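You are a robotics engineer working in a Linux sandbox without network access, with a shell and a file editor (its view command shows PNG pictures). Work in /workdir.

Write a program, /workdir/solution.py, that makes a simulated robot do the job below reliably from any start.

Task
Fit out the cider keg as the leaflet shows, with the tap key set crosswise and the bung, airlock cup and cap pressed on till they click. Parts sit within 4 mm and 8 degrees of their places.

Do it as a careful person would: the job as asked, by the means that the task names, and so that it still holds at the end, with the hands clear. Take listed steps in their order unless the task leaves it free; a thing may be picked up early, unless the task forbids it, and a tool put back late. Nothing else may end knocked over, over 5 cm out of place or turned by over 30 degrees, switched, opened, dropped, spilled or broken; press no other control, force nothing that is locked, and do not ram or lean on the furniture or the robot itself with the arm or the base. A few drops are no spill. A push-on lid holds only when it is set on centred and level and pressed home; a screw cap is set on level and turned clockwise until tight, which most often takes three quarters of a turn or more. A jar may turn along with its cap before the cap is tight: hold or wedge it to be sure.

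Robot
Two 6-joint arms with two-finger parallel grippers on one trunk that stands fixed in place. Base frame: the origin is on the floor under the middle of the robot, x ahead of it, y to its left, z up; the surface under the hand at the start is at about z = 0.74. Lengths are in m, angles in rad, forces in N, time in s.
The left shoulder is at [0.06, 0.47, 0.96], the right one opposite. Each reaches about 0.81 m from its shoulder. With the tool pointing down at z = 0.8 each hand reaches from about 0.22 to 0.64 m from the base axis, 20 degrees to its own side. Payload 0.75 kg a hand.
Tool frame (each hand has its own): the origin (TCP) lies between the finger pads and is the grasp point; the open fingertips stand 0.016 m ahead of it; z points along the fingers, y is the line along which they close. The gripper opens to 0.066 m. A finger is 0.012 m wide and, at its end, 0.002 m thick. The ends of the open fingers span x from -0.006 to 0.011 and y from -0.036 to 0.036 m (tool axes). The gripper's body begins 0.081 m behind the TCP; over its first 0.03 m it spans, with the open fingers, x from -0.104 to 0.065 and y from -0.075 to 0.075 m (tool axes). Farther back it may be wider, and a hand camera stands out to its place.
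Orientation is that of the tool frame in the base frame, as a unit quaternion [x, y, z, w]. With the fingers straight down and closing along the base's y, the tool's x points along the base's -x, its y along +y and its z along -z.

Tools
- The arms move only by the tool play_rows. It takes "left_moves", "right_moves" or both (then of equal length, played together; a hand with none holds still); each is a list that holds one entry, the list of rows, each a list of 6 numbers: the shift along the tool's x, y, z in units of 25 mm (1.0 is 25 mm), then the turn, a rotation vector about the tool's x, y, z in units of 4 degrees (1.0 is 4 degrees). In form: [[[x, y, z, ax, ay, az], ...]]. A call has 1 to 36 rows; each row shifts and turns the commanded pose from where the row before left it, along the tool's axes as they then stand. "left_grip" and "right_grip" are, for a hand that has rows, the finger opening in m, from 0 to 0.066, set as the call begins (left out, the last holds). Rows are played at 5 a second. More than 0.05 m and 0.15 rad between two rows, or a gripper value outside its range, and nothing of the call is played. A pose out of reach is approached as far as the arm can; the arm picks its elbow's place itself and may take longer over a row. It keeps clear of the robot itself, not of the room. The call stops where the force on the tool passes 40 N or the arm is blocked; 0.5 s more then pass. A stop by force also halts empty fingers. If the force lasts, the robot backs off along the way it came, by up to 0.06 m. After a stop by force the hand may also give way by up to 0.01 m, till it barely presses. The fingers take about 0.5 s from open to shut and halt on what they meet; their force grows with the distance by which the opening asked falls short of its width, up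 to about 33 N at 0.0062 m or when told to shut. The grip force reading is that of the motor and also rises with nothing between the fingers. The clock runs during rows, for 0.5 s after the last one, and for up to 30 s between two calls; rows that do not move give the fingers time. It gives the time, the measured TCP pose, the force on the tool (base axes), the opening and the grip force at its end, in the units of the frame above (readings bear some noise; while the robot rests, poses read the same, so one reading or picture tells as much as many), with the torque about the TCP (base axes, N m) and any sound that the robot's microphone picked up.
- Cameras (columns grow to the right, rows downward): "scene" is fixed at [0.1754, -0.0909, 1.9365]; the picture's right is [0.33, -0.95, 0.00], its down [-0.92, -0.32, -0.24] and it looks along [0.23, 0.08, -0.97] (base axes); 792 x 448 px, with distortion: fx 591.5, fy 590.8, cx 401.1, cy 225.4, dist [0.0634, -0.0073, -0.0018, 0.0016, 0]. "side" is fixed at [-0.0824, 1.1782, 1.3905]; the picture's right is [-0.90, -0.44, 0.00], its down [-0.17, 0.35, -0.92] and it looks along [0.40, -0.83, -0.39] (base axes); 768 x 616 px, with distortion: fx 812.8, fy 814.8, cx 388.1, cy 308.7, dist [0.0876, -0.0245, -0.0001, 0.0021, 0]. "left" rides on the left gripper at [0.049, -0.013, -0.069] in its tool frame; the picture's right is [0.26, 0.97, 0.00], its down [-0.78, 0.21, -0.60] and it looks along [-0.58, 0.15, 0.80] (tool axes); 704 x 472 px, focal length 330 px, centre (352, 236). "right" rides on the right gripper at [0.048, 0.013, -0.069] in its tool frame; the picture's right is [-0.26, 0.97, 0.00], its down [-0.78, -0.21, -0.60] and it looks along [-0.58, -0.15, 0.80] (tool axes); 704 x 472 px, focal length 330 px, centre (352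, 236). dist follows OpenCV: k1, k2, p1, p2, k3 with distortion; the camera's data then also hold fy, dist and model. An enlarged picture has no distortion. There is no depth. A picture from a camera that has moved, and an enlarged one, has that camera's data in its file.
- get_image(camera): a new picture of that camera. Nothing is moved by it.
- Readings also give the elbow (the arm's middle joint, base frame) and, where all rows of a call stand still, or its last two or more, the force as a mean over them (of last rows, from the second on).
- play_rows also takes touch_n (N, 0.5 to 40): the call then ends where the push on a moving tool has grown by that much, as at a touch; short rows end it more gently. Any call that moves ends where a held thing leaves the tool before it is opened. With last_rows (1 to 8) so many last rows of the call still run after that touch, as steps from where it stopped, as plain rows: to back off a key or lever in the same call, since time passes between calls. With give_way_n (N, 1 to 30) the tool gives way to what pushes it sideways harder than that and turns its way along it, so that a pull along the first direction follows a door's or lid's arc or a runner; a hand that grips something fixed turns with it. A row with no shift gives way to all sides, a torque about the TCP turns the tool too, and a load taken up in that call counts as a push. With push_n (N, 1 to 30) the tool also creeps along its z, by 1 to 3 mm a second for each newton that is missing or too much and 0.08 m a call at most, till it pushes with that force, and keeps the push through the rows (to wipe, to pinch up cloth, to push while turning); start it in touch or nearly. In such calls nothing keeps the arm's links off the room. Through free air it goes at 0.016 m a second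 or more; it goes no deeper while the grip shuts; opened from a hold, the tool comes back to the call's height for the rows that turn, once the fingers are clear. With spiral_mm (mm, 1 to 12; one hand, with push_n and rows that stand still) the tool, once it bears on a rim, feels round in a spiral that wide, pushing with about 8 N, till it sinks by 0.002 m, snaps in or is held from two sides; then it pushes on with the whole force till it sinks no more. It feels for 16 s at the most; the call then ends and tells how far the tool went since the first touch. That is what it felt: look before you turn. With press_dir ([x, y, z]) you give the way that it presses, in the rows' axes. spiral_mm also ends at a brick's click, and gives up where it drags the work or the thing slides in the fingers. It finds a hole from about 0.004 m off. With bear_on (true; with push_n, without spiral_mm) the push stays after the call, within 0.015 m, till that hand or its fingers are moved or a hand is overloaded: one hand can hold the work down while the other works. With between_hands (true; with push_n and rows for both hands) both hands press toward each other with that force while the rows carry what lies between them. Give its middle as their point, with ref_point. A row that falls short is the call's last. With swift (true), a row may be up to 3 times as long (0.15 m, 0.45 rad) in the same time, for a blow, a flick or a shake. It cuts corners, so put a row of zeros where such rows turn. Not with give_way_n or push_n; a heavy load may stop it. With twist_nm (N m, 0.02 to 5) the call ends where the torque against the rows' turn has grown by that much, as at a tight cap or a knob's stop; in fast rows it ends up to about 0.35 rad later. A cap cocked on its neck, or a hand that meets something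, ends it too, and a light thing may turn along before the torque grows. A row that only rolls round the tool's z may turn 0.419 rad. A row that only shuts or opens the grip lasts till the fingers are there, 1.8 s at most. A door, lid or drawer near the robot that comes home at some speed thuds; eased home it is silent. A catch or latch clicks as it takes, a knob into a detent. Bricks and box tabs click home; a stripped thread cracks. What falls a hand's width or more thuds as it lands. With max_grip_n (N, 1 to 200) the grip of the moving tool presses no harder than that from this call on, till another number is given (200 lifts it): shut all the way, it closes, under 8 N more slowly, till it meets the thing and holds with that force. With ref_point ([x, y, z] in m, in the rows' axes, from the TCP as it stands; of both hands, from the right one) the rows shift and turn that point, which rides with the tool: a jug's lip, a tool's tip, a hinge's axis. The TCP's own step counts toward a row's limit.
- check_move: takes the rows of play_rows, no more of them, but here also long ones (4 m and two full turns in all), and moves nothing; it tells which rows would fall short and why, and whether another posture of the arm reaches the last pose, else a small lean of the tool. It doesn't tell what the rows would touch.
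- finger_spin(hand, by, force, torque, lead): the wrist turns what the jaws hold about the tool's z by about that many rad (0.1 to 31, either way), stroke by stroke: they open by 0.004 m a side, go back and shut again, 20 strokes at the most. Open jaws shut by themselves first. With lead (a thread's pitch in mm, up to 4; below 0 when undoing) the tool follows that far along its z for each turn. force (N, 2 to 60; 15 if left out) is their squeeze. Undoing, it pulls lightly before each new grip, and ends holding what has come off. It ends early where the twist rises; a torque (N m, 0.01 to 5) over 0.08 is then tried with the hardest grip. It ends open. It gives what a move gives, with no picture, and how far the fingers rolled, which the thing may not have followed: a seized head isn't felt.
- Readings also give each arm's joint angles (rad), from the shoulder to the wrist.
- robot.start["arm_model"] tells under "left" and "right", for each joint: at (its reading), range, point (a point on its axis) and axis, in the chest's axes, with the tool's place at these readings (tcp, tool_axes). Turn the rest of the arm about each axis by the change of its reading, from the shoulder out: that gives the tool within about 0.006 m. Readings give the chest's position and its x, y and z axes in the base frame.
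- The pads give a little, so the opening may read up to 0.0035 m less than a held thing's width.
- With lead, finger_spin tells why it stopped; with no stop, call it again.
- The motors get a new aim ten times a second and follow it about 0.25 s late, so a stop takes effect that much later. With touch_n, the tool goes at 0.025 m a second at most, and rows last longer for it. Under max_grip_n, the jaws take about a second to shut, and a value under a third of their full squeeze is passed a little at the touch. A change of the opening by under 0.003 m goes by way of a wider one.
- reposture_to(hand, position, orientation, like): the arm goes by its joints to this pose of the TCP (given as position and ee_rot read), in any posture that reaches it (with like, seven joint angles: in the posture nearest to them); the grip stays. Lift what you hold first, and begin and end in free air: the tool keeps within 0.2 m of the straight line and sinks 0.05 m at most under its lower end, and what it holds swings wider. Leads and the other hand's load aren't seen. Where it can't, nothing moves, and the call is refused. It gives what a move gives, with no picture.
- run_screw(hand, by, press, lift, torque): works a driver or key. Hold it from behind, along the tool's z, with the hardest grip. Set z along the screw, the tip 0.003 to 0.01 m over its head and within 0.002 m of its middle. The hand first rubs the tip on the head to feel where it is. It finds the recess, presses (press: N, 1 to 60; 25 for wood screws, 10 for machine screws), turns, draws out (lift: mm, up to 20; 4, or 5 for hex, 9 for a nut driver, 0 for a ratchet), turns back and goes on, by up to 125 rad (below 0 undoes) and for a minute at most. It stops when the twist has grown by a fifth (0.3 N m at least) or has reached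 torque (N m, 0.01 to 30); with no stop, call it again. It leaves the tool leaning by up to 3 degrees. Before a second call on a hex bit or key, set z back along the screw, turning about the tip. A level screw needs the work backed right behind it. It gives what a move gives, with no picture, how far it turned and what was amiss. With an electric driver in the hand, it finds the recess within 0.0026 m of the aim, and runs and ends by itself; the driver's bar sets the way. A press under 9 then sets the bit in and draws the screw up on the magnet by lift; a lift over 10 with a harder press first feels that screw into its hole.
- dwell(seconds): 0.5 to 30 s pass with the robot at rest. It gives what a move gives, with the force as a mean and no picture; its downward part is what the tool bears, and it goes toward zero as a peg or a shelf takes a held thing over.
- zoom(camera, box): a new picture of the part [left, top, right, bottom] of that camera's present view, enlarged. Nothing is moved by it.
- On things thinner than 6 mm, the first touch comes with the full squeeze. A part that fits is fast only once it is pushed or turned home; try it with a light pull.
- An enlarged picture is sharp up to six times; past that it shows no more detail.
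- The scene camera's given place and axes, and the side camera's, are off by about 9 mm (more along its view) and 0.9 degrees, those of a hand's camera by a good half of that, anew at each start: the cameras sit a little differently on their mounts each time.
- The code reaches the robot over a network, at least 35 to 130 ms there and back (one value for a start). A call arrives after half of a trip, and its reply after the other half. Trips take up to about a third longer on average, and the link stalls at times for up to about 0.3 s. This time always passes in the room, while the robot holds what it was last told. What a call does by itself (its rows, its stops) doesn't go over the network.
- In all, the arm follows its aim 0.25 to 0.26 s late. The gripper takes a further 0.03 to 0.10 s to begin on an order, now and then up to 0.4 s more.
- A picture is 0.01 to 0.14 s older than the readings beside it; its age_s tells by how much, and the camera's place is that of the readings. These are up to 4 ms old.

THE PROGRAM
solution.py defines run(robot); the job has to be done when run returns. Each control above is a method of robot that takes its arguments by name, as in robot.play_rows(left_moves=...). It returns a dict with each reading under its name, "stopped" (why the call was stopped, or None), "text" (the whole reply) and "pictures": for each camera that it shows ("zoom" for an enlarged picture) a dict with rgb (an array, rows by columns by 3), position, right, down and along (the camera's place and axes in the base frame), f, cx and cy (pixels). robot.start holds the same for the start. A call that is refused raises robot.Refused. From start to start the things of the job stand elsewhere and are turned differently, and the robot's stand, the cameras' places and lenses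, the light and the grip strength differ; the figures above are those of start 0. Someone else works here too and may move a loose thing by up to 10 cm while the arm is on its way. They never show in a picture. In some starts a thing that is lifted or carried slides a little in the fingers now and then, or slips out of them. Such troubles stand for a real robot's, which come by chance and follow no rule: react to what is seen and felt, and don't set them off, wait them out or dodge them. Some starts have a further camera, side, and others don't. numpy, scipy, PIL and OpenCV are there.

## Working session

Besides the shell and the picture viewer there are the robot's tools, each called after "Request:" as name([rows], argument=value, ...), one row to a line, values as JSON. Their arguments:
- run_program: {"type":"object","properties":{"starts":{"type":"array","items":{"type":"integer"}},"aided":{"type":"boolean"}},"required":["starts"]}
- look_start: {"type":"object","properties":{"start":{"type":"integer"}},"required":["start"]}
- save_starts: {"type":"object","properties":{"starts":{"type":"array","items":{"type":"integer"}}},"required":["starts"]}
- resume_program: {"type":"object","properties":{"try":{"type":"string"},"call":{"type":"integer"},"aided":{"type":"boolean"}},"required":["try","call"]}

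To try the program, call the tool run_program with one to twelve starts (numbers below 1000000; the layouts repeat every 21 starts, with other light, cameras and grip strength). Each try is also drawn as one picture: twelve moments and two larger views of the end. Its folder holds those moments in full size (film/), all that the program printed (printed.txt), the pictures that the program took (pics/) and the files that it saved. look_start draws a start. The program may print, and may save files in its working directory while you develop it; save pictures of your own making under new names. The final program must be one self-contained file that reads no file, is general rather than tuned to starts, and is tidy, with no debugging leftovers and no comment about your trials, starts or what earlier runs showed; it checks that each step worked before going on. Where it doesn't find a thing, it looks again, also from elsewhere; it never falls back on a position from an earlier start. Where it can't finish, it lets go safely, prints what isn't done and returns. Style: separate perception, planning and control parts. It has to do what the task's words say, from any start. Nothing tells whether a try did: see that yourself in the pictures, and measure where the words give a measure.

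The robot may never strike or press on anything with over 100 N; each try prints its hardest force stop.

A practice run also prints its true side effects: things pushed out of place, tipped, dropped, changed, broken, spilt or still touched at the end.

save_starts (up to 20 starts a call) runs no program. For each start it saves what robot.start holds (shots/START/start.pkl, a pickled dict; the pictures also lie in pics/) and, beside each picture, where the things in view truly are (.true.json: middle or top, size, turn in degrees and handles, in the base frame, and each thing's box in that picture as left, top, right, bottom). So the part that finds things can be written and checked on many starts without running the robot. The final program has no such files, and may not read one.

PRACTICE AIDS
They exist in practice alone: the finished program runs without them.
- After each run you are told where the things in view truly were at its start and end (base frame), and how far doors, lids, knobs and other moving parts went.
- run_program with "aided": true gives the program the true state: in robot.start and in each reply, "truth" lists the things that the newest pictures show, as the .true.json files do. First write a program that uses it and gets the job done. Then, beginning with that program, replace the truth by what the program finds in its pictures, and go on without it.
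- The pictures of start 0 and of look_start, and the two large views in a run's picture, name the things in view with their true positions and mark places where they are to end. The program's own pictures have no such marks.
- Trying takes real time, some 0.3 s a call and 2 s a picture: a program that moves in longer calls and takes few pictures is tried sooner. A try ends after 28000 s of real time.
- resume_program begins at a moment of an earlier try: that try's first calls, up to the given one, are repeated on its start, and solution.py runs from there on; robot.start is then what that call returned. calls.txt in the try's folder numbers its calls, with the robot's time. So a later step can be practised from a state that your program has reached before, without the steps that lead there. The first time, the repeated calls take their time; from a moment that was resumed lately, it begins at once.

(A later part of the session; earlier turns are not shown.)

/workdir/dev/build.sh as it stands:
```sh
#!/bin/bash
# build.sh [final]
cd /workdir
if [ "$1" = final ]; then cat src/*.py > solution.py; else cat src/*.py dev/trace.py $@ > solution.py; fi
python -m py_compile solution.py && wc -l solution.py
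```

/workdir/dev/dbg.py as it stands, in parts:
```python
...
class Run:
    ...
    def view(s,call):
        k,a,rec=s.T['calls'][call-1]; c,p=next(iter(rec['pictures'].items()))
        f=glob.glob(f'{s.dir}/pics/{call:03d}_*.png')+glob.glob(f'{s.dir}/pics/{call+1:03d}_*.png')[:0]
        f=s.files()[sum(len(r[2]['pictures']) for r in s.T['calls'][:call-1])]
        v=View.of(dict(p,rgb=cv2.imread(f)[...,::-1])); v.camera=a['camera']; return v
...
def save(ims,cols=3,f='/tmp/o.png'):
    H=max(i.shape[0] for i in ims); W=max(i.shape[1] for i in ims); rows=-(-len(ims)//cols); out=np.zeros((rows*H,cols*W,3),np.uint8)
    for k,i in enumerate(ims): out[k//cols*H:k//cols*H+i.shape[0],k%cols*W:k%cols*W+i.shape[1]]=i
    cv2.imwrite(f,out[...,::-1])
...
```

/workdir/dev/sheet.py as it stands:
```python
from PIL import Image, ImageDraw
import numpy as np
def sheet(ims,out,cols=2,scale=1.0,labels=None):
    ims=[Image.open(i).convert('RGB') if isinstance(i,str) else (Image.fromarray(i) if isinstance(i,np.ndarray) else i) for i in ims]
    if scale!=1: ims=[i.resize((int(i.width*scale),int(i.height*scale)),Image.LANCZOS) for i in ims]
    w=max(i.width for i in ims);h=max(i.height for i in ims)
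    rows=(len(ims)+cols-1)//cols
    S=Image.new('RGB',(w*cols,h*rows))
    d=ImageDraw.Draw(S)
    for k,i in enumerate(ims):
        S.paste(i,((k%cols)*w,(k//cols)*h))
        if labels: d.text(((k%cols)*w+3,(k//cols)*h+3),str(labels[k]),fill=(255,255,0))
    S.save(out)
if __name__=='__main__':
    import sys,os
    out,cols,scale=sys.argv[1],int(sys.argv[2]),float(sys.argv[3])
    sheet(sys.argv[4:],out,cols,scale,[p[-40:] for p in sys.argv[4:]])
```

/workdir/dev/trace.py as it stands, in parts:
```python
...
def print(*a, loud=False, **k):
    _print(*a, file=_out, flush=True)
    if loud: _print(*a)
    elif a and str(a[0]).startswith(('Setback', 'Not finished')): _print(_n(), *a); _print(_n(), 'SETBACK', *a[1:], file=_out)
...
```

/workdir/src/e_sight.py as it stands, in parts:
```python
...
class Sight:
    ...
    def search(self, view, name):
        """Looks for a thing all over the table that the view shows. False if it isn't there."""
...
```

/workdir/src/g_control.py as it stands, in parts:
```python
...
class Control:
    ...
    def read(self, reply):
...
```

```bash
cd /workdir; for s in 2 3 5; do echo "=== $s"; grep -v " move \| grip " runs/047_start$s/log.txt | awk '/DROPPED/{f=1} f' | grep -v "see s/\(keg\|leaflet\|tall\|low\|bung\|cap\|bell\|cup\)" | head -42 | cut -c1-170; done; tail -30 runs/047_start2/printed.txt | cut -c1-250
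```

```text
=== 2
Setback: DROPPED key
#52 SETBACK DROPPED key
#52 t=99 GET_CLEAR
#54 t=100 SURVEY
   #61 search scene key False
#62 t=106 INSPECT key
#62 t=106 WATCH left key
      watch True dist 349 el 44 az 141
   #64 see l/keg 0.88 n87 d[0.3 0.5 -0.5][0.1 0.0 0.1] sd[1.1 1.1 1.2]
   #65 see l/key 0.24 n82 d[-0.2 0.1 -1.7][0.0 1.4 2.3] sd[1.9 1.9 4.1]
   #65 see l/key 0.28 n58 d[0.0 -0.1 0.9][-1.9 -2.8 3.2] sd[1.9 1.9 4.1]
   #65 see l/key 0.20 n81 d[-4.2 -2.4 0.1][8.0 -11.1 7.2] sd[1.9 1.9 4.1]
   #65 see l/key 0.23 n68 d[-0.6 -0.5 -3.0][2.7 1.1 4.5] sd[1.9 1.9 4.1]
   #65 see l/key 0.25 n85 d[2.3 0.6 10.3][-1.4 4.5 6.0] sd[1.9 1.9 4.1]
   #65 see l/key 0.23 n57 d[-0.3 0.3 -2.2][2.4 -1.3 -0.9] sd[1.9 1.9 4.1]
   #65 see l/key 0.28 n98 d[0.2 2.6 -8.3][-0.8 -2.8 1.1] sd[1.9 1.9 4.1]
   #65 see l/key 0.29 n67 d[-0.3 2.1 -7.9][-2.4 -1.6 1.6] sd[1.9 1.9 4.1]
   #65 see l/key 0.28 n72 d[-1.1 2.0 -3.6][-4.7 -6.5 0.7] sd[1.9 1.9 4.1]
   #65 see l/key 0.25 n83 d[-0.2 2.1 -7.3][-3.1 -2.8 -2.6] sd[1.9 1.9 4.1]
   #65 see l/key 0.26 n86 d[0.8 -0.3 1.9][-0.6 3.8 4.7] sd[1.9 1.9 4.1]
   #65 see l/key 0.20 n72 d[-0.2 -0.2 0.3][-1.0 0.3 2.2] sd[1.9 1.9 4.1]
   #65 see l/key 0.29 n67 d[-0.3 2.1 -7.9][-2.3 -1.6 1.7] sd[1.9 1.9 4.1]
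   #70 see s/thermometer 0.82 n95 d[0.0 0.1 -0.1][-0.0 0.0 0.0] sd[1.0 1.4 2.5]
#71 t=123 SEARCH_BY_HAND
   #74 see l/key 0.00 n0 d[0.0 0.0 0.0][0.0 0.0 0.0] sd[1.3 1.3 1.2]
   #74 see l/key 0.00 n0 d[0.0 0.0 0.0][0.0 0.0 0.0] sd[1.3 1.3 1.2]
   #74 see l/key 0.00 n0 d[0.0 0.0 0.0][0.0 0.0 0.0] sd[1.3 1.3 1.2]
   #74 see l/key 0.00 n0 d[0.0 0.0 0.0][0.0 0.0 0.0] sd[1.3 1.3 1.2]
   #74 see l/key 0.00 n0 d[0.0 0.0 0.0][0.0 0.0 0.0] sd[1.3 1.3 1.2]
   #74 see l/key 0.00 n0 d[0.0 0.0 0.0][0.0 0.0 0.0] sd[1.3 1.3 1.2]
   #74 see l/key 0.00 n0 d[0.0 0.0 0.0][0.0 0.0 0.0] sd[1.3 1.3 1.2]
   #74 see l/key 0.00 n0 d[0.0 0.0 0.0][0.0 0.0 0.0] sd[1.3 1.3 1.2]
   #74 see l/key 0.00 n0 d[0.0 0.0 0.0][0.0 0.0 0.0] sd[1.3 1.3 1.2]
   #74 see l/key 0.00 n0 d[0.0 0.0 0.0][0.0 0.0 0.0] sd[1.3 1.3 1.2]
   #74 see l/key 0.00 n0 d[0.0 0.0 0.0][0.0 0.0 0.0] sd[1.3 1.3 1.2]
   #74 see l/key 0.00 n0 d[0.0 0.0 0.0][0.0 0.0 0.0] sd[1.3 1.3 1.2]
   #74 see l/key 0.00 n0 d[0.0 0.0 0.0][0.0 0.0 0.0] sd[1.3 1.3 1.2]
   #74 search left key False
   #75 see l/key 0.00 n0 d[0.0 0.0 0.0][0.0 0.0 0.0] sd[17.3 23.5 1.8]
   #75 see l/key 0.00 n0 d[0.0 0.0 0.0][0.0 0.0 0.0] sd[17.3 23.5 1.8]
   #75 see l/key 0.00 n0 d[0.0 0.0 0.0][0.0 0.0 0.0] sd[17.3 23.5 1.8]
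   #75 see l/key 0.00 n0 d[0.0 0.0 0.0][0.0 0.0 0.0] sd[17.3 23.5 1.8]
=== 3
Setback: DROPPED key
#52 SETBACK DROPPED key
#52 t=91 GET_CLEAR
#54 t=92 SURVEY
   #62 search scene key [634.0 253.4 762.6] tilt 1
   #66 see s/thermometer 0.88 n55 d[0.0 0.0 -0.1][0.0 0.0 0.0] sd[0.9 0.7 2.3]
#67 t=97 SEARCH_BY_HAND
#67 t=97 FIT key
#67 t=97 SHOVE_KEG
   shoving None
#67 t=97 PICK key
Setback: the key can't be taken
#67 SETBACK the key can't be taken
#67 t=97 GET_CLEAR
#69 t=122 SURVEY
   #76 search scene key [633.5 255.3 763.3] tilt 5
   #80 see s/thermometer 0.87 n55 d[0.0 0.0 -0.1][0.0 -0.0 0.0] sd[0.8 0.6 2.0]
#81 t=122 SEARCH_BY_HAND
#81 t=122 FIT key
#81 t=122 PICK key
#81 t=122 GRASP key L x0 z40 w44 p15 o53 c6.2
   #84 see l/key 0.47 n28 d[-3.0 2.0 -7.8][0.4 0.2 0.1] sd[1.2 1.1 2.6]
   #85 see l/key 0.66 n27 d[-5.2 1.9 -4.1][0.3 0.7 -0.1] sd[3.2 4.8 2.9]
   #87 see l/key 0.25 n26 d[-0.1 0.4 0.0][-0.4 0.2 0.1] sd[0.9 0.8 1.0]
   #88 see l/key 0.46 n23 d[1.2 14.5 -1.4][1.1 0.3 0.8] sd[2.8 4.3 1.6]
   #90 see l/key 0.08 n48 d[5.3 2.0 1.9][0.2 -0.9 0.2] sd[2.7 4.2 1.6]
   #91 see l/key 0.08 n74 d[7.8 -19.7 6.6][-2.1 -2.2 -0.3] sd[3.7 5.9 2.1]
Setback: the key is not where it was
#91 SETBACK the key is not where it was
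#91 t=137 GET_CLEAR
#95 t=142 SURVEY
   #101 search scene tall block [582.0 305.6 776.0] tilt 0
   #104 search scene key [633.9 253.8 762.3] tilt 1
   #108 see s/thermometer 0.87 n55 d[-0.0 0.0 -0.0][0.0 -0.0 0.0] sd[0.7 0.5 1.8]
#109 t=148 SEARCH_BY_HAND
#109 t=148 FIT key
#109 t=148 SHOVE_KEG
   shoving None
#109 t=148 PICK key
Setback: the key can't be taken
#109 SETBACK the key can't be taken
#109 t=148 GET_CLEAR
=== 5
Setback: DROPPED key
#65 SETBACK DROPPED key
#65 t=122 GET_CLEAR
#67 t=124 SURVEY
   #74 see s/key 0.75 n57 d[0.8 -0.4 -0.2][0.5 0.1 -1.3] sd[0.8 0.9 1.1]
   #74 see s/key 0.76 n57 d[0.8 -0.4 -0.2][0.5 0.0 -1.3] sd[0.9 1.0 1.2]
   #78 see s/thermometer 0.82 n94 d[-0.0 0.2 -0.4][-0.0 0.0 0.0] sd[0.6 1.6 2.5]
#79 t=130 SEARCH_BY_HAND
#79 t=130 FIT key
#79 t=130 TURN_KEY
   key_turning None
#79 t=130 PICK key
#79 t=130 GRASP key L x-15 z40 w12 p45 o34 c3.7
   #82 see l/key 0.67 n84 d[0.8 0.1 -0.5][0.1 -0.2 0.2] sd[1.0 1.1 1.2]
   #84 see l/key 0.70 n89 d[0.2 -0.3 -0.3][-0.2 -0.4 0.0] sd[0.6 0.7 0.6]
   #86 see l/key 0.82 n72 d[0.4 -0.6 0.2][-0.2 -0.2 0.2] sd[0.5 0.6 0.5]
   #92 see l/key 0.75 n48 d[0.7 -0.9 1.0][-0.7 -0.3 0.4] sd[1.4 1.9 1.3]
#92 t=150 INSERT key o21 c2.1
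   #94 see l/keg 0.78 n55 d[0.6 -0.1 0.4][-0.1 0.2 0.1] sd[1.2 1.1 0.8]
   #94 see l/key 0.74 n48 d[-0.0 -0.2 -0.1][-0.2 0.2 0.1] sd[0.7 2.9 2.2]
   #95 see s/key 0.79 n44 d[-0.2 1.1 0.4][0.1 -0.2 -0.9] sd[0.8 1.1 1.1]
      key in seat: [2.6 -1.0 132.8] tilt [-0.2 0.2] sd [0.5 0.6 0.5]
   #97 see l/keg 0.76 n66 d[0.4 0.4 0.2][-0.0 -0.0 0.0] sd[0.7 0.7 0.6]
   #97 see l/key 0.72 n48 d[0.0 -0.4 -0.3][0.5 0.2 0.2] sd[0.6 2.9 2.2]
   #98 see s/key 0.84 n43 d[0.2 1.2 0.5][-0.0 -0.2 -0.4] sd[0.6 1.0 1.0]
      key in seat: [-0.5 -1.3 80.1] tilt [-0.0 0.1] sd [0.4 0.5 0.5]
   #100 see l/keg 0.75 n63 d[0.3 -0.1 -0.2][0.1 -0.2 0.3] sd[0.6 0.6 0.5]
   #100 see l/key 0.72 n48 d[0.1 -1.0 -0.2][-1.1 0.0 0.0] sd[0.7 2.9 2.2]
   #101 see s/key 0.75 n44 d[-0.0 0.3 0.2][-0.2 -0.2 -0.5] sd[0.6 1.0 1.0]
      key in seat: [0.3 0.4 41.8] tilt [0.9 -0.2] sd [0.3 0.5 0.4]
#103 t=161 WATCH right key
      watch True dist 301 el 60 az -128
   #105 see l/keg 0.79 n63 d[0.3 0.0 -0.1][0.0 -0.1 0.2] sd[0.5 0.6 0.5]
   #105 see l/key 0.74 n48 d[0.0 -0.2 -0.4][1.1 0.3 0.1] sd[0.7 2.9 2.2]
   #106 see r/keg 0.87 n144 d[0.6 -0.3 -0.1][0.2 -0.0 -0.0] sd[1.1 1.1 1.1]
   #106 see r/key 0.72 n51 d[-0.1 0.9 0.7][-0.8 -0.3 -0.7] sd[0.7 1.1 0.9]
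      key in seat: [0.7 -1.6 38.8] tilt [-0.4 0.2] sd [0.3 0.5 0.4]
#106 t=166 ENTER left key
   #109 see l/keg 0.77 n70 d[-0.5 0.2 -0.2][0.0 0.0 -0.0] sd[0.5 0.5 0.5]
   #109 see l/key 0.82 n29 d[0.4 -1.6 0.5][-3.6 -0.6 0.1] sd[0.7 2.9 2.2]
   #110 see r/keg 0.89 n141 d[0.2 -0.1 0.0][0.1 0.0 -0.0] sd[0.6 0.7 0.6]
   #110 see r/key 0.77 n36 d[0.5 -0.3 -0.1][0.5 -0.2 -0.6] sd[0.6 1.2 0.9]
#52 Setback: DROPPED key
#104 Setback: the key is not to be seen
#132 Setback: the key is not where it was
#186 Setback: the key is not where it was
#238 Setback: the key is not to be seen
#291 Setback: the key is not where it was
#315 Setback: the key can't be taken
#352 Setback: the key is not where it was
#355 Not finished (too many setbacks): the key is not fitted; the thermometer is not fitted; the bung is not fitted; the cup is not fitted; the bell is not fitted; the cap is not fitted
real 680 s cpu 149 s calls 355 pics 228
```

```bash
cd /workdir; cat src/c_vision.py src/g_control.py
```

```text
# ======================================================================================
# Perception: pictures, edge matching and pose fitting
# ======================================================================================

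class View:
    """A picture without lens distortion and the pose of the camera that took it."""

    def __init__(self, rgb, frame, focal, centre):
        self.rgb, self.frame, self.focal = np.asarray(rgb, np.float32), frame, focal
        self.centre, self.size = np.array(centre, float), np.array(rgb.shape[1::-1])

    @classmethod
    def of(cls, picture):
        axes = np.array([picture["right"], picture["down"], picture["along"]]).T
        frame = pose(picture["position"], Rotation.from_matrix(axes).as_matrix())
        return cls(picture["rgb"], frame, picture["f"], (picture["cx"] - 0.5, picture["cy"] - 0.5))

    @property
    def eye(self):
        return self.frame[:3, 3]

    def at(self, frame):
        return View(self.rgb, frame, self.focal, self.centre)

    def project(self, points):
        local = (points - self.eye) @ self.frame[:3, :3]
        return local[..., :2] / np.maximum(local[..., 2:], 1e-6) * self.focal + self.centre

    def rays(self, pixels):
        flat = (np.asarray(pixels, float) - self.centre) / self.focal
        return np.concatenate([flat, np.ones_like(flat[..., :1])], -1) @ self.frame[:3, :3].T

    def on_level(self, pixels, height):
        rays = self.rays(pixels)
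        return self.eye + rays * (height - self.eye[2]) / np.minimum(rays[..., 2:], -1e-6)

    def contains(self, pixels, border=0):
        return ((pixels >= border) & (pixels <= self.size - 1 - border)).all(-1)

    def pixel_size(self, point):
        return max((point - self.eye) @ self.frame[:3, 2], 0.02) / self.focal

    def sample(self, pixels):
        return sample(self.rgb, pixels)

    def aimed(self, point, half_width, cell):
        """The picture as a camera turned to the point would have taken it, a pixel to a cell."""
        half = int(half_width / cell)
        turn = rot_between(self.frame[:3, 2], point - self.eye) @ self.frame[:3, :3]
        out = View(np.zeros((2 * half + 1, 2 * half + 1, 3)), pose(self.eye, turn),
                   np.linalg.norm(point - self.eye) / cell, (half, half))
        pixels = self.project(self.eye + out.rays(np.indices(out.size).T))
        shrink = cell / self.pixel_size(point)
        source = cv2.GaussianBlur(self.rgb, (0, 0), 0.4 * shrink) if shrink > 1.3 else self.rgb
        out.rgb = sample(source, pixels)
        return out, self.contains(pixels, 2)


def sample(image, pixels):
    pixels = np.clip(pixels, -9, 3e4).astype(np.float32)
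    return cv2.remap(image, pixels[..., 0], pixels[..., 1], cv2.INTER_LINEAR, borderMode=cv2.BORDER_REPLICATE)


BURNT = 247
RAY_STEPS = np.r_[0.8, 1.6, 2.6, np.arange(4, 30, 2.0), np.geomspace(30, 300, 24)] * MM


def hidden(points, eye, covers):
    """Which of the points lie behind one of the covers, each a (shape, pose, margin)."""
    out = np.zeros(len(points), bool)
    for shape, frame, margin in covers:
        starts, end = apply(inverse(frame), points), apply(inverse(frame), eye)
        ways, lengths = unit(end - starts), np.linalg.norm(end - starts, axis=1)
        for solid in () if shape.clear else shape.solids:
            with np.errstate(divide="ignore", invalid="ignore"):
                sides = (np.array([solid.corners.min(0) - margin, solid.corners.max(0) + margin])[:, None] - starts) / ways
            enter = np.maximum(sides.min(0).max(1), RAY_STEPS[0])
            leave = np.minimum(sides.max(0).min(1), lengths - 20 * MM)
            rays = (enter < leave) & ~out
            if rays.any():
                trail = starts[rays] + np.linspace(enter[rays], leave[rays], 24)[..., None] * ways[rays]
                out[rays] = (solid.distance(trail) < margin).any(0)
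    return out


def visible_edges(view, shape, frame, covers, step):
    """The shape's edges that the view shows: points and tangents in the shape's own frame.

    The points are a step apart at the shape's middle, and closer where it is nearer the camera.
    """
    eye = apply(inverse(frame), view.eye)
    points, tangents = shape.edges(eye, step / 3)
    ways = unit(eye - points)
    shares = np.linalg.norm(eye - shape.middle) / np.linalg.norm(eye - points, axis=1) / 3
    keep = np.diff(np.floor(np.cumsum(shares)), prepend=0) > 0
    keep &= view.contains(view.project(apply(frame, points)), 3)
    keep &= np.linalg.norm(np.cross(ways, tangents), axis=1) > 0.25
    keep[keep] = ~hidden(apply(frame, points[keep]), view.eye, covers)
    if not shape.clear:
        trail = points[keep] + RAY_STEPS[:, None, None] * ways[keep]
        keep[keep] = (shape.distance(trail, MM) > -0.25 * MM).all(0)
    return points[keep], tangents[keep]


def edge_normals(view, frame, points, tangents):
    pixels = view.project(apply(frame, points))
    along = unit(view.project(apply(frame, points + 1e-4 * tangents)) - pixels)
    return pixels, along[:, ::-1] * [1, -1]


def find_edges(view, pixels, normals, reach, keep=4):
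    """The clearest colour steps across each edge point: their offsets and strengths (0 to 1)."""
    offsets = np.arange(-np.ceil(reach) - 3, np.ceil(reach) + 3.1, 0.5)
    across = pixels[:, None] + offsets[:, None] * normals[:, None]
    along = normals[:, None, ::-1] * [1, -1]
    colour = sum(view.sample(across + slide * along) for slide in (-1.5, -0.5, 0.5, 1.5)) / 4
    colour = cv2.GaussianBlur(colour, (9, 1), 1.4)
    slope = np.linalg.norm(np.gradient(colour, 0.5, axis=1), axis=-1)
    slope[~view.contains(across, 1)] = 0
    before, here, after = slope[:, :-2], slope[:, 1:-1], slope[:, 2:]
    contrast = here / (colour.mean(-1)[:, 1:-1] + 40) * ((here > before) & (here >= after) & (before * after > 0))
    exact = offsets[1:-1] + 0.25 * (after - before) / np.maximum(2 * here - before - after, 1e-6)
    strength = contrast ** 2 / (contrast ** 2 + 0.035 ** 2)
    best = np.argsort(-contrast * np.exp(-0.5 * (offsets[1:-1] / reach) ** 2), axis=1)[:, :keep]
    strength = np.take_along_axis(strength, best, 1)
    return np.where(strength > 0, np.take_along_axis(exact, best, 1), 0), strength


class EdgeMatch:
    """A shape's edge points in one view, with the colour steps that lie near them."""

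    def __init__(self, view, shape, frame, covers, reach, count):
        self.view, self.shape, self.turn = view, shape, frame[:3, :3]
        self.pixel = view.pixel_size(apply(frame, shape.middle))
        step = max(min(shape.radius, 0.5 * view.size[1] * self.pixel) * 12 / count, 2.5 * self.pixel)
        self.points, tangents = visible_edges(view, shape, frame, covers, step)
        if len(self.points):
            pixels, normals = edge_normals(view, frame, self.points, tangents)
            lit = view.sample(pixels + np.array([-3, 0, 3])[:, None, None] * normals).min((0, 2)) < BURNT
            self.points, self.pixels, self.normals = self.points[lit], pixels[lit], normals[lit]
        if len(self.points):
            self.offsets, self.strength = find_edges(view, self.pixels, self.normals,
                                                     np.clip(reach / self.pixel, 3, 40))

    def place(self, frame):
        """The points at another pose, and their gaps to the colour steps. A round thing's spin moves none."""
        if self.shape.round:
            frame = pose(frame[:3, 3], rot_between(self.turn[:, 2], frame[:3, 2]) @ self.turn)
        placed = apply(frame, self.points)
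        return placed, self.offsets - np.sum((self.view.project(placed) - self.pixels) * self.normals, 1)[:, None]

    def residuals(self, frame, blur):
        """How far each point is from its edge (pixels), how sure that is, and the Jacobian."""
        view, (placed, gaps) = self.view, self.place(frame)
        weights = self.strength * np.exp(-0.5 * (gaps / blur) ** 2)
        total = weights.sum(1)
        local = (placed - view.eye) @ view.frame[:3, :3]
        slope = np.c_[self.normals, -np.sum(self.normals * local[:, :2], 1) / local[:, 2]]
        slope = (slope * view.focal / local[:, 2:]) @ view.frame[:3, :3].T
        jacobian = np.c_[slope, np.cross(placed - frame[:3, 3], slope)]
        return (weights * gaps).sum(1) / (total + 1e-9), total / (total + 0.15), jacobian

    def support(self, frame, tolerance):
        return (self.strength * np.exp(-0.5 * (self.place(frame)[1] / tolerance) ** 2)).max(1)


class Fit:
    """A fitted pose, its covariance, and the share of the expected edges that were found."""

    def __init__(self, frame, covariance, score, count):
        self.frame, self.covariance, self.score, self.count = frame, covariance, score, count


def fit_pose(views, shape, start, prior, covariance, covers=(), reach=3 * MM, rounds=3, count=160):
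    """Moves the shape from start till its edges lie on those of the views."""
    frame, stiffness = start, np.linalg.inv(covariance)
    for turn in range(rounds):
        width = reach * 0.45 ** turn
        matches = [EdgeMatch(view, shape, frame, covers, 1.5 * width, count) for view in views]
        matches = [match for match in matches if len(match.points) > 3]
        if not matches:
            return Fit(start, covariance, 0.0, 0)
        for share in (0.6, 0.5, 0.4, 0.3, 0.25, 0.2, 0.2):
            normal, pull = stiffness.copy(), stiffness @ step_between(frame, prior)
            for match in matches:
                blur = max(share * width / match.pixel, 0.7)
                gaps, weights, jacobian = match.residuals(frame, blur)
                weighted = jacobian.T * weights / (blur ** 2 + 0.5) / max(1.0, len(gaps) / 40)
                normal += weighted @ jacobian
                pull += weighted @ gaps
            frame = nudged(frame, np.linalg.solve(normal, pull))
    support = np.concatenate([match.support(frame, max(1.0, 0.3 * MM / match.pixel)) for match in matches])
    return Fit(frame, np.linalg.inv(normal), support.mean(), len(support))


def edge_maps(rgb, directions=8):
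    """For each direction, how clearly the picture has an edge with that normal (0 to 1)."""
    smooth = cv2.GaussianBlur(rgb, (0, 0), 0.8)
    scale = 1 / (8 * (smooth.mean(-1) + 40))
    dx, dy = cv2.Sobel(smooth, cv2.CV_32F, 1, 0), cv2.Sobel(smooth, cv2.CV_32F, 0, 1)
    xx, xy, yy = ((a * b).sum(-1) * scale ** 2 for a, b in ((dx, dx), (dx, dy), (dy, dy)))
    energy = xx + yy + 1e-9
    maps = []
    for turn in np.arange(directions) * np.pi / directions:
        cos, sin = float(np.cos(turn)), float(np.sin(turn))
        aligned = (xx * cos * cos + 2 * xy * cos * sin + yy * sin * sin) / energy
        maps.append(energy / (energy + 0.04 ** 2) * (aligned ** 4 - 0.27))
    return maps


def slide_template(maps, pixels, kinds, reach):
    """The mean of maps[kind] under the pixels, for every shift of up to reach pixels."""
    total, size = np.zeros((2 * reach + 1,) * 2, np.float32), 2 * reach + 1
    count = 0
    for (x, y), kind in zip(np.round(pixels).astype(int) - reach, kinds):
        if min(x, y) >= 0 and max(x, y) + size <= len(maps[kind]):
            total += maps[kind][y:y + size, x:x + size]
            count += 1
    return total / max(count, 1)


def scan(view, shape, frames, reach, cell, covers=(), keep=3):
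    """Slides the shape, in each of the poses, across the view by up to reach.

    Returns the best places as (score, pose); each pose is swung about the camera.
    """
    middle = apply(frames[0], shape.middle)
    distance = np.linalg.norm(middle - view.eye)
    aimed, valid = view.aimed(middle, reach + min(1.25 * shape.radius, 0.9 * distance) + 2 * cell, cell)
    maps, steps = [m * valid for m in edge_maps(aimed.rgb)], int(reach / cell)
    found = []
    for frame in frames:
        points, tangents = visible_edges(view, shape, frame, covers, max(2 * cell, shape.radius / 16))
        if len(points) < 8:
            continue
        pixels, normals = edge_normals(aimed, frame, points, tangents)
        kinds = np.round(np.arctan2(normals[:, 1], normals[:, 0]) * len(maps) / np.pi).astype(int) % len(maps)
        score = slide_template(maps, pixels, kinds, steps)
        peaks = np.argwhere(score >= cv2.dilate(score, np.ones((7, 7))))
        for y, x in peaks[np.argsort(-score[tuple(peaks.T)])[:keep]]:
            swing = rot_between(middle - view.eye, aimed.rays(aimed.centre + (x - steps, y - steps)))
            found.append((score[y, x], pose(view.eye, swing) @ shifted(frame, -view.eye)))
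    return sorted(found, key=lambda item: -item[0])[:keep]


def silhouettes(view, shape, frame, reach, keep=5):
    """The poses within reach at which a shape of convex solids shows darkest against what is round it."""
    points, tangents = visible_edges(view, shape, frame, [], 3 * MM)
    pixels, normals = edge_normals(view, frame, points, tangents)
    owners = np.argmin([solid.distance(points) for solid in shape.solids], 0)
    middles = view.project(apply(frame, [solid.points.mean(0) for solid in shape.solids]))
    outward = 5 * normals * np.sign(np.sum((pixels - middles[owners]) * normals, 1))[:, None]
    light = cv2.GaussianBlur(np.log(view.rgb.mean(-1) + 20), (0, 0), 2)
    steps, found = np.arange(-reach, reach, 0.8 * MM), []
    for depth in steps[::2]:
        shifts = np.array(list(itertools.product(steps, steps, [depth]))) @ view.frame[:3, :3].T
        moved = view.project(apply(frame, points) + shifts[:, None])
        contrast = np.tanh(2 * (sample(light, moved + outward) - sample(light, moved - outward))).mean(1)
        found.append((contrast.max(), shifted(frame, shifts[contrast.argmax()])))
    return [frame for _, frame in sorted(found, key=lambda item: -item[0])[:keep]]


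# ======================================================================================
# Control: moving soft arms that have friction in their joints
# ======================================================================================

# Each joint's friction and the droop under the arm's weight (rad): a fixed part, and parts
# for each metre that the hand lies out from the shoulder and from the elbow.
SLACK = np.array([[2.7, 5, 5.2, 2.6, 3, 2.5], [0, 32, 0, 0, 0, 0], [0, 0, 6, 0, 0, 0]]) * 1e-3
DROOP = np.array([[0, -2.4, 1, 0, 0, 0], [0, 57, 0, 0, 0, 0], [0, 0, 14, 0, 0, 0]]) * 1e-3
STIFFNESS = np.array([75, 190, 400, 18, 65, 18])
FAST, SLOW, GENTLE = 32 * MM, 10 * MM, 4 * MM
MOST_ROWS, HARDEST_PUSH = 36, 33
SHOULDER = np.arange(6) == 1


class Setback(Exception):
    """A step did not work out."""


def rows_through(tools):
    """The rows that lead the tool through the poses; long steps are split."""
    rows = []
    for start, end in zip(tools, tools[1:]):
        step = step_between(np.eye(4), inverse(start) @ end)
        count = 1 + int(max(np.linalg.norm(step[:3]) / 0.048, np.linalg.norm(step[3:]) / 0.145))
        for done in range(count):
            shift = rot(-step[3:] * done / count) @ step[:3]
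            rows.append((np.r_[shift / (25 * MM), step[3:] / (4 * DEG)] / count).tolist())
    return rows


def levers(arm, joints):
    elbow, wrist, tool, _ = arm.chain(joints)
    hand = wrist + 0.06 * tool[..., :3, 2]
    lengths = [np.linalg.norm((hand - pivot)[..., :2], axis=-1) for pivot in (arm.shoulder, elbow)]
    return np.stack([np.ones_like(lengths[0]), *lengths], -1)


def paced(arm, path, pace):
    """Postures along a path, one for each row, that start and end softly."""
    tools = arm.tool(path)
    shifts = np.linalg.norm(np.diff(tools[:, :3, 3], axis=0), axis=1)
    turns = np.maximum(Rotation.from_matrix(inverse(tools[:-1])[:, :3, :3] @ tools[1:, :3, :3]).magnitude(),
                       np.abs(np.diff(path, axis=0)).max(1))
    gone = np.r_[0, np.cumsum(np.maximum(shifts, 0.27 * turns) + 1e-9)]
    count = int(gone[-1] / pace) + 3
    speeds = np.minimum(np.minimum(np.arange(1, count + 1) / 2, np.arange(count, 0, -1) / 3), 1)
    marks = np.cumsum(speeds) / speeds.sum() * gone[-1]
    return np.stack([np.interp(marks, gone, column) for column in path.T], -1)


class Control:
    """Drives the arms and keeps the belief's readings up to date.

    A joint moves only once its aim leads it by its SLACK. The robot doesn't tell its aim, so
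    that is reckoned from the rows and corrected by where the joints come to rest.
    snaps, pops and thuds count the catches heard to take, those heard to come loose, and falls.
    """

    def __init__(self, robot, belief):
        self.robot, self.belief = robot, belief
        self.snaps = self.pops = self.thuds = 0
        self.read(robot.start)
        self.aim = dict(belief.joints)

    def read(self, reply):
        self.reply = reply
        for side in SIDES:
            self.belief.joints[side] = np.array(reply[side + "_joint angles"])[MOVING_JOINTS]
            self.belief.opening[side] = reply[side + "_finger_gap"]
        heard = str(reply.get("heard"))
        self.snaps += heard.count("snap") + heard.count("click")
        self.pops += heard.count("pop")
        self.thuds += heard.count("thud")

    def play(self, side, aims, **options):
        """Leads the arm's aim through the joint angles."""
        arm, joints = self.belief.arms[side], np.vstack([self.aim[side], aims])
        rows = rows_through(arm.tool(joints - levers(arm, joints) @ DROOP))
        for first in range(0, len(rows), MOST_ROWS):
            self.read(self.robot.play_rows(**{side + "_moves": [rows[first:first + MOST_ROWS]]}, **options))
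            if self.reply["stopped"]:
                self.aim[side] = self.belief.joints[side] + levers(arm, self.belief.joints[side]) @ DROOP
                raise Setback(f"the {side} arm was stopped: {self.reply['stopped']}")
        self.aim[side] = aims[-1]

    def follow(self, side, path, pace, free=True):
        """Moves along a path of true joint angles; free is False where the hand may touch something."""
        arm = self.belief.arms[side]
        last = expected = self.belief.joints[side]
        lead, aims, postures = self.aim[side] - last, [], paced(arm, path, pace) - self.belief.value[side]
        for joints, slack in zip(postures, levers(arm, postures) @ SLACK):
            lead = np.clip(lead + 8 * (joints - last), -slack, slack)
            aims.append(joints + lead)
            last, expected = joints, np.clip(expected, aims[-1] - slack, aims[-1] + slack)
        self.play(side, aims)
        size, surprise = min(np.abs(path[-1] - path[0]).max(), 1), self.belief.joints[side] - expected
        if free:
            self.aim[side] = self.aim[side] + surprise - np.clip((0.55 - 0.4 * size) * surprise, -0.003, 0.003)
        self.belief.loosen(side, np.eye(6) * (0.0006 * size) ** 2)

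    def line(self, side, goal, pace=SLOW, free=True):
        """Moves the tool straight to a pose. Returns the step by which it fell short."""
        arm, start = self.belief.arms[side], self.belief[side]
        path = arm.joints(np.array([nudged(start, share * step_between(start, goal)) for share in np.linspace(0, 1, 13)]))
        if not arm.ease(path[1:]).min() > -0.05 or np.abs(np.diff(path, axis=0)).max() > 0.4:
            raise Setback(f"the {side} arm doesn't reach")
        self.follow(side, path, pace, free)
        return step_between(self.belief[side], goal)

    def settle(self, side, goal, within, pace=SLOW):
        """Moves the tool to a pose through free air, till it is there to within a distance."""
        for upright in (0.5, 0.33, 0.25, 0.2, 0.2, 0.2):
            short = self.line(side, goal, pace)
            if np.linalg.norm(short[:3] * [1, 1, upright]) < within and np.linalg.norm(short[3:]) < 12 * within:
                return
        if np.linalg.norm(short[:3]) > 2 * within + 3 * MM:
            raise Setback(f"the {side} hand is held up")

    def drag(self, side, goal):
        """Moves a heavy thing; the hand aims past the goal by as much as it lags."""
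        lag = np.zeros(6)
        for _ in range(3):
            self.line(side, nudged(goal, lag), GENTLE, free=False)
            short = step_between(self.belief[side], goal)
            if np.linalg.norm(short[:2]) < 6 * MM:
                break
            lag[:2] += 0.8 * short[:2]

    def yield_per_newton(self, side, point):
        """How far each joint's aim must lead for a point of the hand to bear down with one newton."""
        jacobian = self.belief.arms[side].jacobian(self.belief.joints[side] + self.belief.value[side])
        return jacobian.T @ np.r_[-UP, np.cross(point - self.belief[side][:3, 3], -UP)] / STIFFNESS

    def push(self, side, point, forces):
        """Bears down at a point with each force in turn till a catch takes, then eases off."""
        snaps = self.snaps
        for force in forces:
            joints, give = self.belief.joints[side], force * self.yield_per_newton(side, point)
            slack = levers(self.belief.arms[side], joints) @ SLACK
            goal = joints + give + np.clip(3 * give, -slack, slack)
            self.play(side, np.linspace(self.aim[side], goal, 4)[[1, 2, 3, 3]])
            if self.snaps > snaps or np.linalg.norm(self.reply[side + "_contact_force"]) > HARDEST_PUSH:
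                break

    def tap(self, side, level, force):
        """Lowers the fingertips on to a level face, presses with one short stroke and lifts them.

        Only the shoulder moves, so that they push straight down; the other joints are braced.
        The way down shows by how much its aim has to lead it.
        """
        arm, start = self.belief.arms[side], self.belief.joints[side]
        slack, tip = SHOULDER * (levers(arm, start) @ SLACK), apply(self.belief[side], FINGERTIP)
        sink = SHOULDER / np.linalg.norm((tip - arm.shoulder)[:2])
        self.play(side, start + slack + np.outer([0, 0.5, 1], sink * max(tip[2] - level - 2.5 * MM, 1 * MM)))
        tip = apply(self.belief[side], FINGERTIP)
        touch = np.where(SHOULDER, self.aim[side] + sink * (tip[2] - level), self.belief.joints[side])
        stroke = touch + np.outer([0, 0.5, 1, 1], force * self.yield_per_newton(side, tip))
        self.play(side, [*stroke, start - slack - sink * 10 * MM])

    def relax(self, side):
        self.play(side, np.linspace(self.aim[side], self.belief.joints[side], 3)[1:])

    def grip(self, side, opening):
        """Opens or shuts the fingers. Returns the gap that is left."""
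        self.play(side, [self.aim[side]], **{side + "_grip": float(opening)})
        return self.belief.opening[side]
```

```bash
cd /workdir; dev/build.sh; cat > /tmp/a.py <<'E'
exec(open('/workdir/dev/dbg.py').read())
ims=[]
for s in (2,3,4,6,7,10,12):
    R=Run('047_start%d'%s)
    txt=open(R.dir+'/log.txt').read()
    import re
    d=int(re.search(r'#(\d+) SETBACK DROPPED',txt).group(1))
    # first scene view after drop
    calls=[i+1 for i,(k,a,r) in enumerate(R.T['calls']) if i+1>d and k=='zoom' and a['camera']=='scene']
    m=[m for m in R.T['meas'] if m['call']>d and m['name']=='tall block'][0]
    v=R.view(m['call'])
    im=v.rgb.astype(np.uint8); 
    ims.append(cv2.resize(im,None,fx=0.6,fy=0.6,interpolation=cv2.INTER_AREA))
    print(s,d,m['call'],im.shape)
save(ims,3)
E
python /tmp/a.py; ls runs/047_start2; cat runs/047_start2/*.txt | grep -i "key" | grep -v "see\|SETBACK\|Setback" | tail -5 | cut -c1-300
```

```text
2440 solution.py
2 52 59 (447, 792, 3)
3 52 59 (447, 792, 3)
4 52 59 (447, 792, 3)
6 52 59 (447, 792, 3)
7 52 59 (447, 792, 3)
10 70 77 (447, 792, 3)
12 53 60 (447, 792, 3)
calls.txt
film
film.png
log.txt
pics
printed.txt
solution.py
trace.pkl
   key_turning None
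#348 t=650 PICK key
#348 t=650 GRASP key L x-15 z40 w12 p40 o34 c4.4
Not finished (too many setbacks): the key is not fitted; the thermometer is not fitted; the bung is not fitted; the cup is not fitted; the bell is not fitted; the cap is not fitted
#355 Not finished (too many setbacks): the key is not fitted; the thermometer is not fitted; the bung is not fitted; the cup is not fitted; the bell is not fitted; the cap is not fitted
```

View /tmp/o.png

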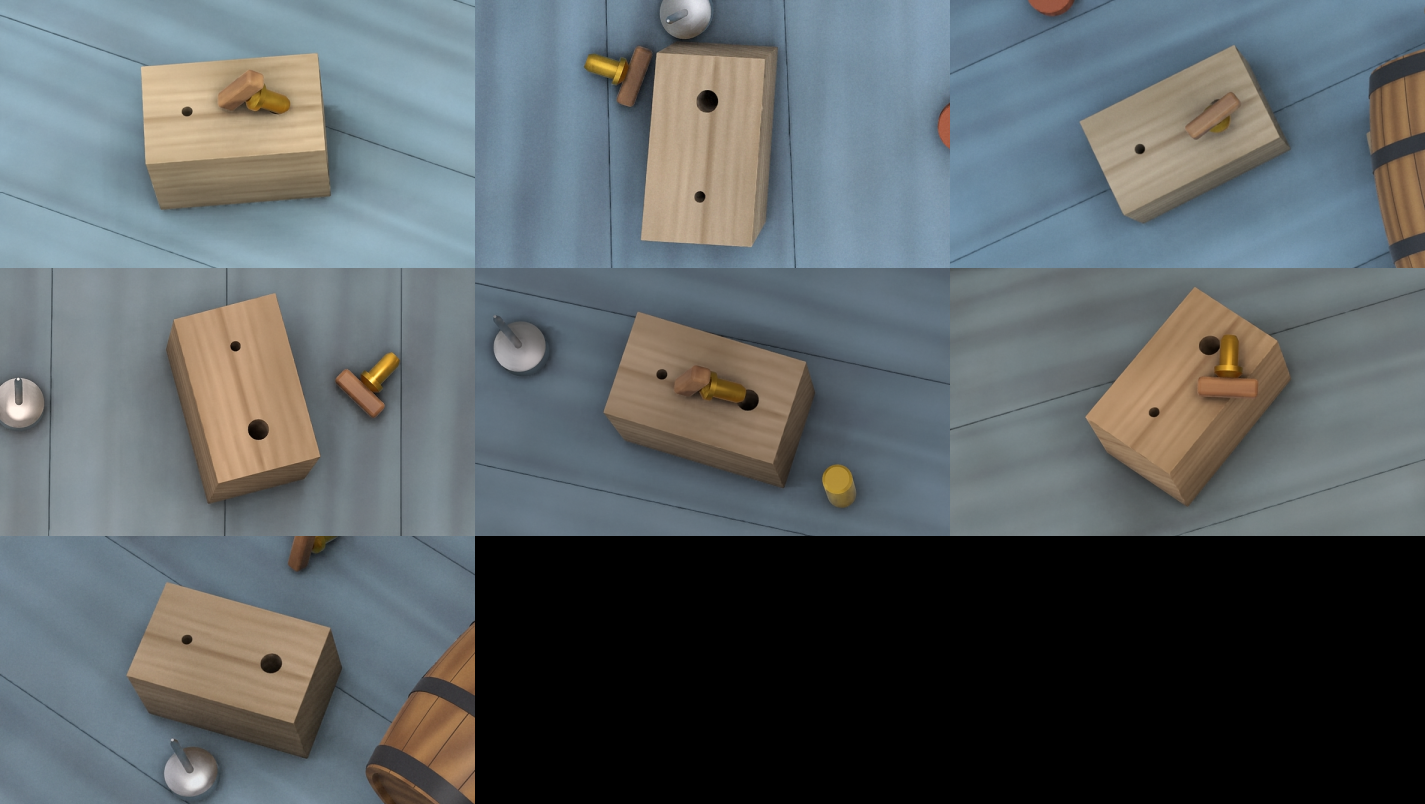

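Request:
run_program(starts=[85,86,87,88,89,90,91,98])

```text
start 85: the program ran to its end; ended at 646 s after 481 calls; force stops 0; side effects: none; picture: runs/048_start85/film.png
truly, at the start (base frame, m): oak keg middle [0.389, 0.052, 0.831], turned -133.0 degrees; tap key middle [0.619, 0.217, 0.811], turned -115.0 degrees; dial thermometer middle [0.656, 0.155, 0.778], turned 153.0 degrees; airlock bell middle [0.573, -0.348, 0.763], turned 146.0 degrees; bored bung middle [0.393, 0.358, 0.755], turned 50.0 degrees; airlock cup middle [0.626, 0.025, 0.779], turned -132.0 degrees; airlock cap middle [0.457, -0.339, 0.753], turned -56.0 degrees; low fitting block middle [0.54, -0.2, 0.754], turned -90.0 degrees; tall fitting block middle [0.633, 0.247, 0.776], turned -115.0 degrees
truly, at the end (base frame, m): oak keg middle [0.389, 0.052, 0.831], turned -133.0 degrees; tap key middle [0.31, -0.031, 0.815], turned -39.0 degrees; dial thermometer middle [0.443, 0.11, 0.901], turned -157.0 degrees; airlock bell middle [0.406, 0.07, 0.973], turned 131.0 degrees; bored bung middle [0.407, 0.072, 0.918], turned 146.0 degrees; airlock cup middle [0.407, 0.072, 0.951], turned -77.0 degrees; airlock cap middle [0.407, 0.072, 0.99], turned -111.0 degrees
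#37 Setback: the thermometer can't be taken
#50 Setback: the thermometer can't be taken
#276 Setback: the right hand is held up
#325 Setback: the cup is stuck
real 745 s cpu 50 s calls 481 pics 255

start 86: the program ran to its end; ended at 509 s after 362 calls; force stops 0; side effects: none; picture: runs/048_start86/film.png
truly, at the start (base frame, m): oak keg middle [0.47, -0.101, 0.831], turned 52.0 degrees; tap key middle [0.638, 0.147, 0.811], turned -64.0 degrees; dial thermometer middle [0.476, 0.417, 0.778], turned -38.0 degrees; airlock bell middle [0.456, -0.295, 0.763], turned -92.0 degrees; bored bung middle [0.427, 0.088, 0.755], turned -91.0 degrees; airlock cup middle [0.588, -0.422, 0.779], turned 28.0 degrees; airlock cap middle [0.379, -0.354, 0.753], turned 96.0 degrees; tall fitting block middle [0.623, 0.177, 0.776], turned -64.0 degrees; low fitting block middle [0.54, -0.3, 0.754], turned -90.0 degrees
truly, at the end (base frame, m): oak keg middle [0.47, -0.101, 0.831], turned 52.0 degrees; tap key middle [0.54, -0.01, 0.815], turned -39.0 degrees; dial thermometer middle [0.422, -0.163, 0.901], turned -100.0 degrees; airlock bell middle [0.454, -0.121, 0.973], turned -139.0 degrees; bored bung middle [0.453, -0.123, 0.918], turned -62.0 degrees; airlock cup middle [0.453, -0.123, 0.951], turned 20.0 degrees; airlock cap middle [0.453, -0.122, 0.99], turned -161.0 degrees
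real 532 s cpu 35 s calls 362 pics 182

start 87: the program ran to its end; ended at 466 s after 363 calls; force stops 0; side effects: none; picture: runs/048_start87/film.png
truly, at the start (base frame, m): oak keg middle [0.382, 0.025, 0.831], turned 103.0 degrees; tap key middle [0.579, 0.273, 0.811], turned -97.0 degrees; dial thermometer middle [0.605, 0.214, 0.778], turned -75.0 degrees; airlock bell middle [0.555, -0.126, 0.763], turned 78.0 degrees; bored bung middle [0.397, 0.309, 0.755], turned -70.0 degrees; airlock cup middle [0.554, -0.074, 0.779], turned -13.0 degrees; airlock cap middle [0.54, -0.419, 0.753], turned 30.0 degrees; tall fitting block middle [0.583, 0.306, 0.776], turned -97.0 degrees
truly, at the end (base frame, m): oak keg middle [0.382, 0.025, 0.831], turned 103.0 degrees; tap key middle [0.356, 0.137, 0.815], turned -167.0 degrees; dial thermometer middle [0.399, -0.052, 0.901], turned 158.0 degrees; airlock bell middle [0.388, -0.001, 0.973], turned 61.0 degrees; bored bung middle [0.388, -0.002, 0.918], turned -28.0 degrees; airlock cup middle [0.388, -0.002, 0.951], turned -31.0 degrees; airlock cap middle [0.388, -0.002, 0.99], turned 142.0 degrees
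real 502 s cpu 37 s calls 363 pics 184

start 88: the program ran to its end; ended at 514 s after 385 calls; force stops 0; side effects: none; picture: runs/048_start88/film.png
truly, at the start (base frame, m): oak keg middle [0.421, -0.026, 0.831], turned -13.0 degrees; tap key middle [0.536, 0.133, 0.811], turned -88.0 degrees; dial thermometer middle [0.347, 0.213, 0.778], turned 114.0 degrees; airlock bell middle [0.638, -0.097, 0.763], turned 5.0 degrees; bored bung middle [0.69, 0.22, 0.755], turned 104.0 degrees; airlock cup middle [0.592, -0.393, 0.779], turned -5.0 degrees; airlock cap middle [0.403, -0.236, 0.753], turned -53.0 degrees; tall fitting block middle [0.535, 0.166, 0.776], turned -88.0 degrees
truly, at the end (base frame, m): oak keg middle [0.421, -0.026, 0.831], turned -13.0 degrees; tap key middle [0.533, -0.051, 0.815], turned -105.0 degrees; dial thermometer middle [0.344, -0.008, 0.901], turned -29.0 degrees; airlock bell middle [0.394, -0.02, 0.973], turned 28.0 degrees; bored bung middle [0.394, -0.02, 0.918], turned 91.0 degrees; airlock cup middle [0.394, -0.02, 0.951], turned 91.0 degrees; airlock cap middle [0.394, -0.02, 0.99], turned -113.0 degrees
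real 561 s cpu 44 s calls 385 pics 193

start 89: the program ran to its end; ended at 505 s after 381 calls; force stops 0; side effects: none; picture: runs/048_start89/film.png
truly, at the start (base frame, m): oak keg middle [0.37, -0.064, 0.831], turned 3.0 degrees; tap key middle [0.626, 0.135, 0.811], turned -93.0 degrees; dial thermometer middle [0.343, 0.226, 0.778], turned -76.0 degrees; airlock bell middle [0.501, 0.127, 0.763], turned -32.0 degrees; bored bung middle [0.473, 0.281, 0.755], turned -10.0 degrees; airlock cup middle [0.494, -0.185, 0.779], turned 8.0 degrees; airlock cap middle [0.372, -0.249, 0.753], turned 27.0 degrees; low fitting block middle [0.54, -0.3, 0.754], turned -90.0 degrees; tall fitting block middle [0.627, 0.168, 0.776], turned -93.0 degrees
truly, at the end (base frame, m): oak keg middle [0.37, -0.063, 0.831], turned 2.0 degrees; tap key middle [0.485, -0.06, 0.815], turned -86.0 degrees; dial thermometer middle [0.291, -0.066, 0.901], turned -141.0 degrees; airlock bell middle [0.344, -0.065, 0.973], turned -9.0 degrees; bored bung middle [0.343, -0.064, 0.918], turned -77.0 degrees; airlock cup middle [0.343, -0.064, 0.951], turned -20.0 degrees; airlock cap middle [0.343, -0.065, 0.99], turned -30.0 degrees
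real 550 s cpu 42 s calls 381 pics 189

start 90: the program ran to its end; ended at 520 s after 402 calls; force stops 0; side effects: none; picture: runs/048_start90/film.png
truly, at the start (base frame, m): oak keg middle [0.383, -0.084, 0.831], turned -6.0 degrees; tap key middle [0.546, 0.287, 0.811], turned -74.0 degrees; dial thermometer middle [0.365, 0.322, 0.778], turned -133.0 degrees; airlock bell middle [0.589, -0.106, 0.763], turned -64.0 degrees; bored bung middle [0.601, 0.108, 0.755], turned 83.0 degrees; airlock cup middle [0.585, -0.417, 0.779], turned 128.0 degrees; airlock cap middle [0.411, -0.267, 0.753], turned 26.0 degrees; tall fitting block middle [0.537, 0.318, 0.776], turned -74.0 degrees; low fitting block middle [0.54, -0.25, 0.754], turned -90.0 degrees
truly, at the end (base frame, m): oak keg middle [0.383, -0.084, 0.831], turned -6.0 degrees; tap key middle [0.497, -0.097, 0.815], turned -98.0 degrees; dial thermometer middle [0.305, -0.076, 0.901], turned -136.0 degrees; airlock bell middle [0.355, -0.08, 0.973], turned -60.0 degrees; bored bung middle [0.356, -0.081, 0.918], turned 66.0 degrees; airlock cup middle [0.356, -0.081, 0.951], turned -138.0 degrees; airlock cap middle [0.356, -0.081, 0.99], turned -20.0 degrees
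#184 Setback: the bung is not where it was
real 633 s cpu 48 s calls 402 pics 211

start 91: the program ran to its end; ended at 476 s after 373 calls; force stops 0; side effects: none; picture: runs/048_start91/film.png
truly, at the start (base frame, m): oak keg middle [0.351, 0.017, 0.831], turned 99.0 degrees; tap key middle [0.604, 0.274, 0.811], turned -95.0 degrees; dial thermometer middle [0.624, 0.468, 0.778], turned -15.0 degrees; airlock bell middle [0.567, 0.201, 0.763], turned -171.0 degrees; bored bung middle [0.312, 0.233, 0.755], turned -143.0 degrees; airlock cup middle [0.512, 0.127, 0.779], turned 22.0 degrees; airlock cap middle [0.444, -0.27, 0.753], turned -114.0 degrees; low fitting block middle [0.54, -0.15, 0.754], turned -90.0 degrees
truly, at the end (base frame, m): oak keg middle [0.351, 0.017, 0.831], turned 99.0 degrees; tap key middle [0.334, 0.131, 0.815], turned -169.0 degrees; dial thermometer middle [0.363, -0.061, 0.901], turned 32.0 degrees; airlock bell middle [0.355, -0.011, 0.973], turned 99.0 degrees; bored bung middle [0.355, -0.01, 0.918], turned -78.0 degrees; airlock cup middle [0.355, -0.01, 0.951], turned 41.0 degrees; airlock cap middle [0.356, -0.009, 0.99], turned -3.0 degrees
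real 577 s cpu 37 s calls 373 pics 186

start 98: the program ran to its end; ended at 483 s after 370 calls; force stops 0; side effects: none; picture: runs/048_start98/film.png
truly, at the start (base frame, m): oak keg middle [0.414, 0.181, 0.831], turned -1.0 degrees; tap key middle [0.549, 0.379, 0.811], turned -88.0 degrees; dial thermometer middle [0.656, 0.432, 0.752], turned -162.0 degrees; airlock bell middle [0.651, 0.083, 0.763], turned 36.0 degrees; bored bung middle [0.439, 0.416, 0.755], turned 33.0 degrees; airlock cup middle [0.343, 0.003, 0.779], turned -136.0 degrees; airlock cap middle [0.451, -0.181, 0.753], turned -69.0 degrees; low fitting block middle [0.54, -0.15, 0.754], turned -90.0 degrees; tall fitting block middle [0.548, 0.412, 0.776], turned -88.0 degrees
truly, at the end (base frame, m): oak keg middle [0.414, 0.181, 0.831], turned -1.0 degrees; tap key middle [0.529, 0.18, 0.815], turned 89.0 degrees; dial thermometer middle [0.335, 0.183, 0.901], turned 18.0 degrees; airlock bell middle [0.387, 0.183, 0.973], turned 56.0 degrees; bored bung middle [0.387, 0.182, 0.918], turned -49.0 degrees; airlock cup middle [0.387, 0.182, 0.951], turned -167.0 degrees; airlock cap middle [0.387, 0.182, 0.99], turned -107.0 degrees
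real 561 s cpu 33 s calls 370 pics 190
```

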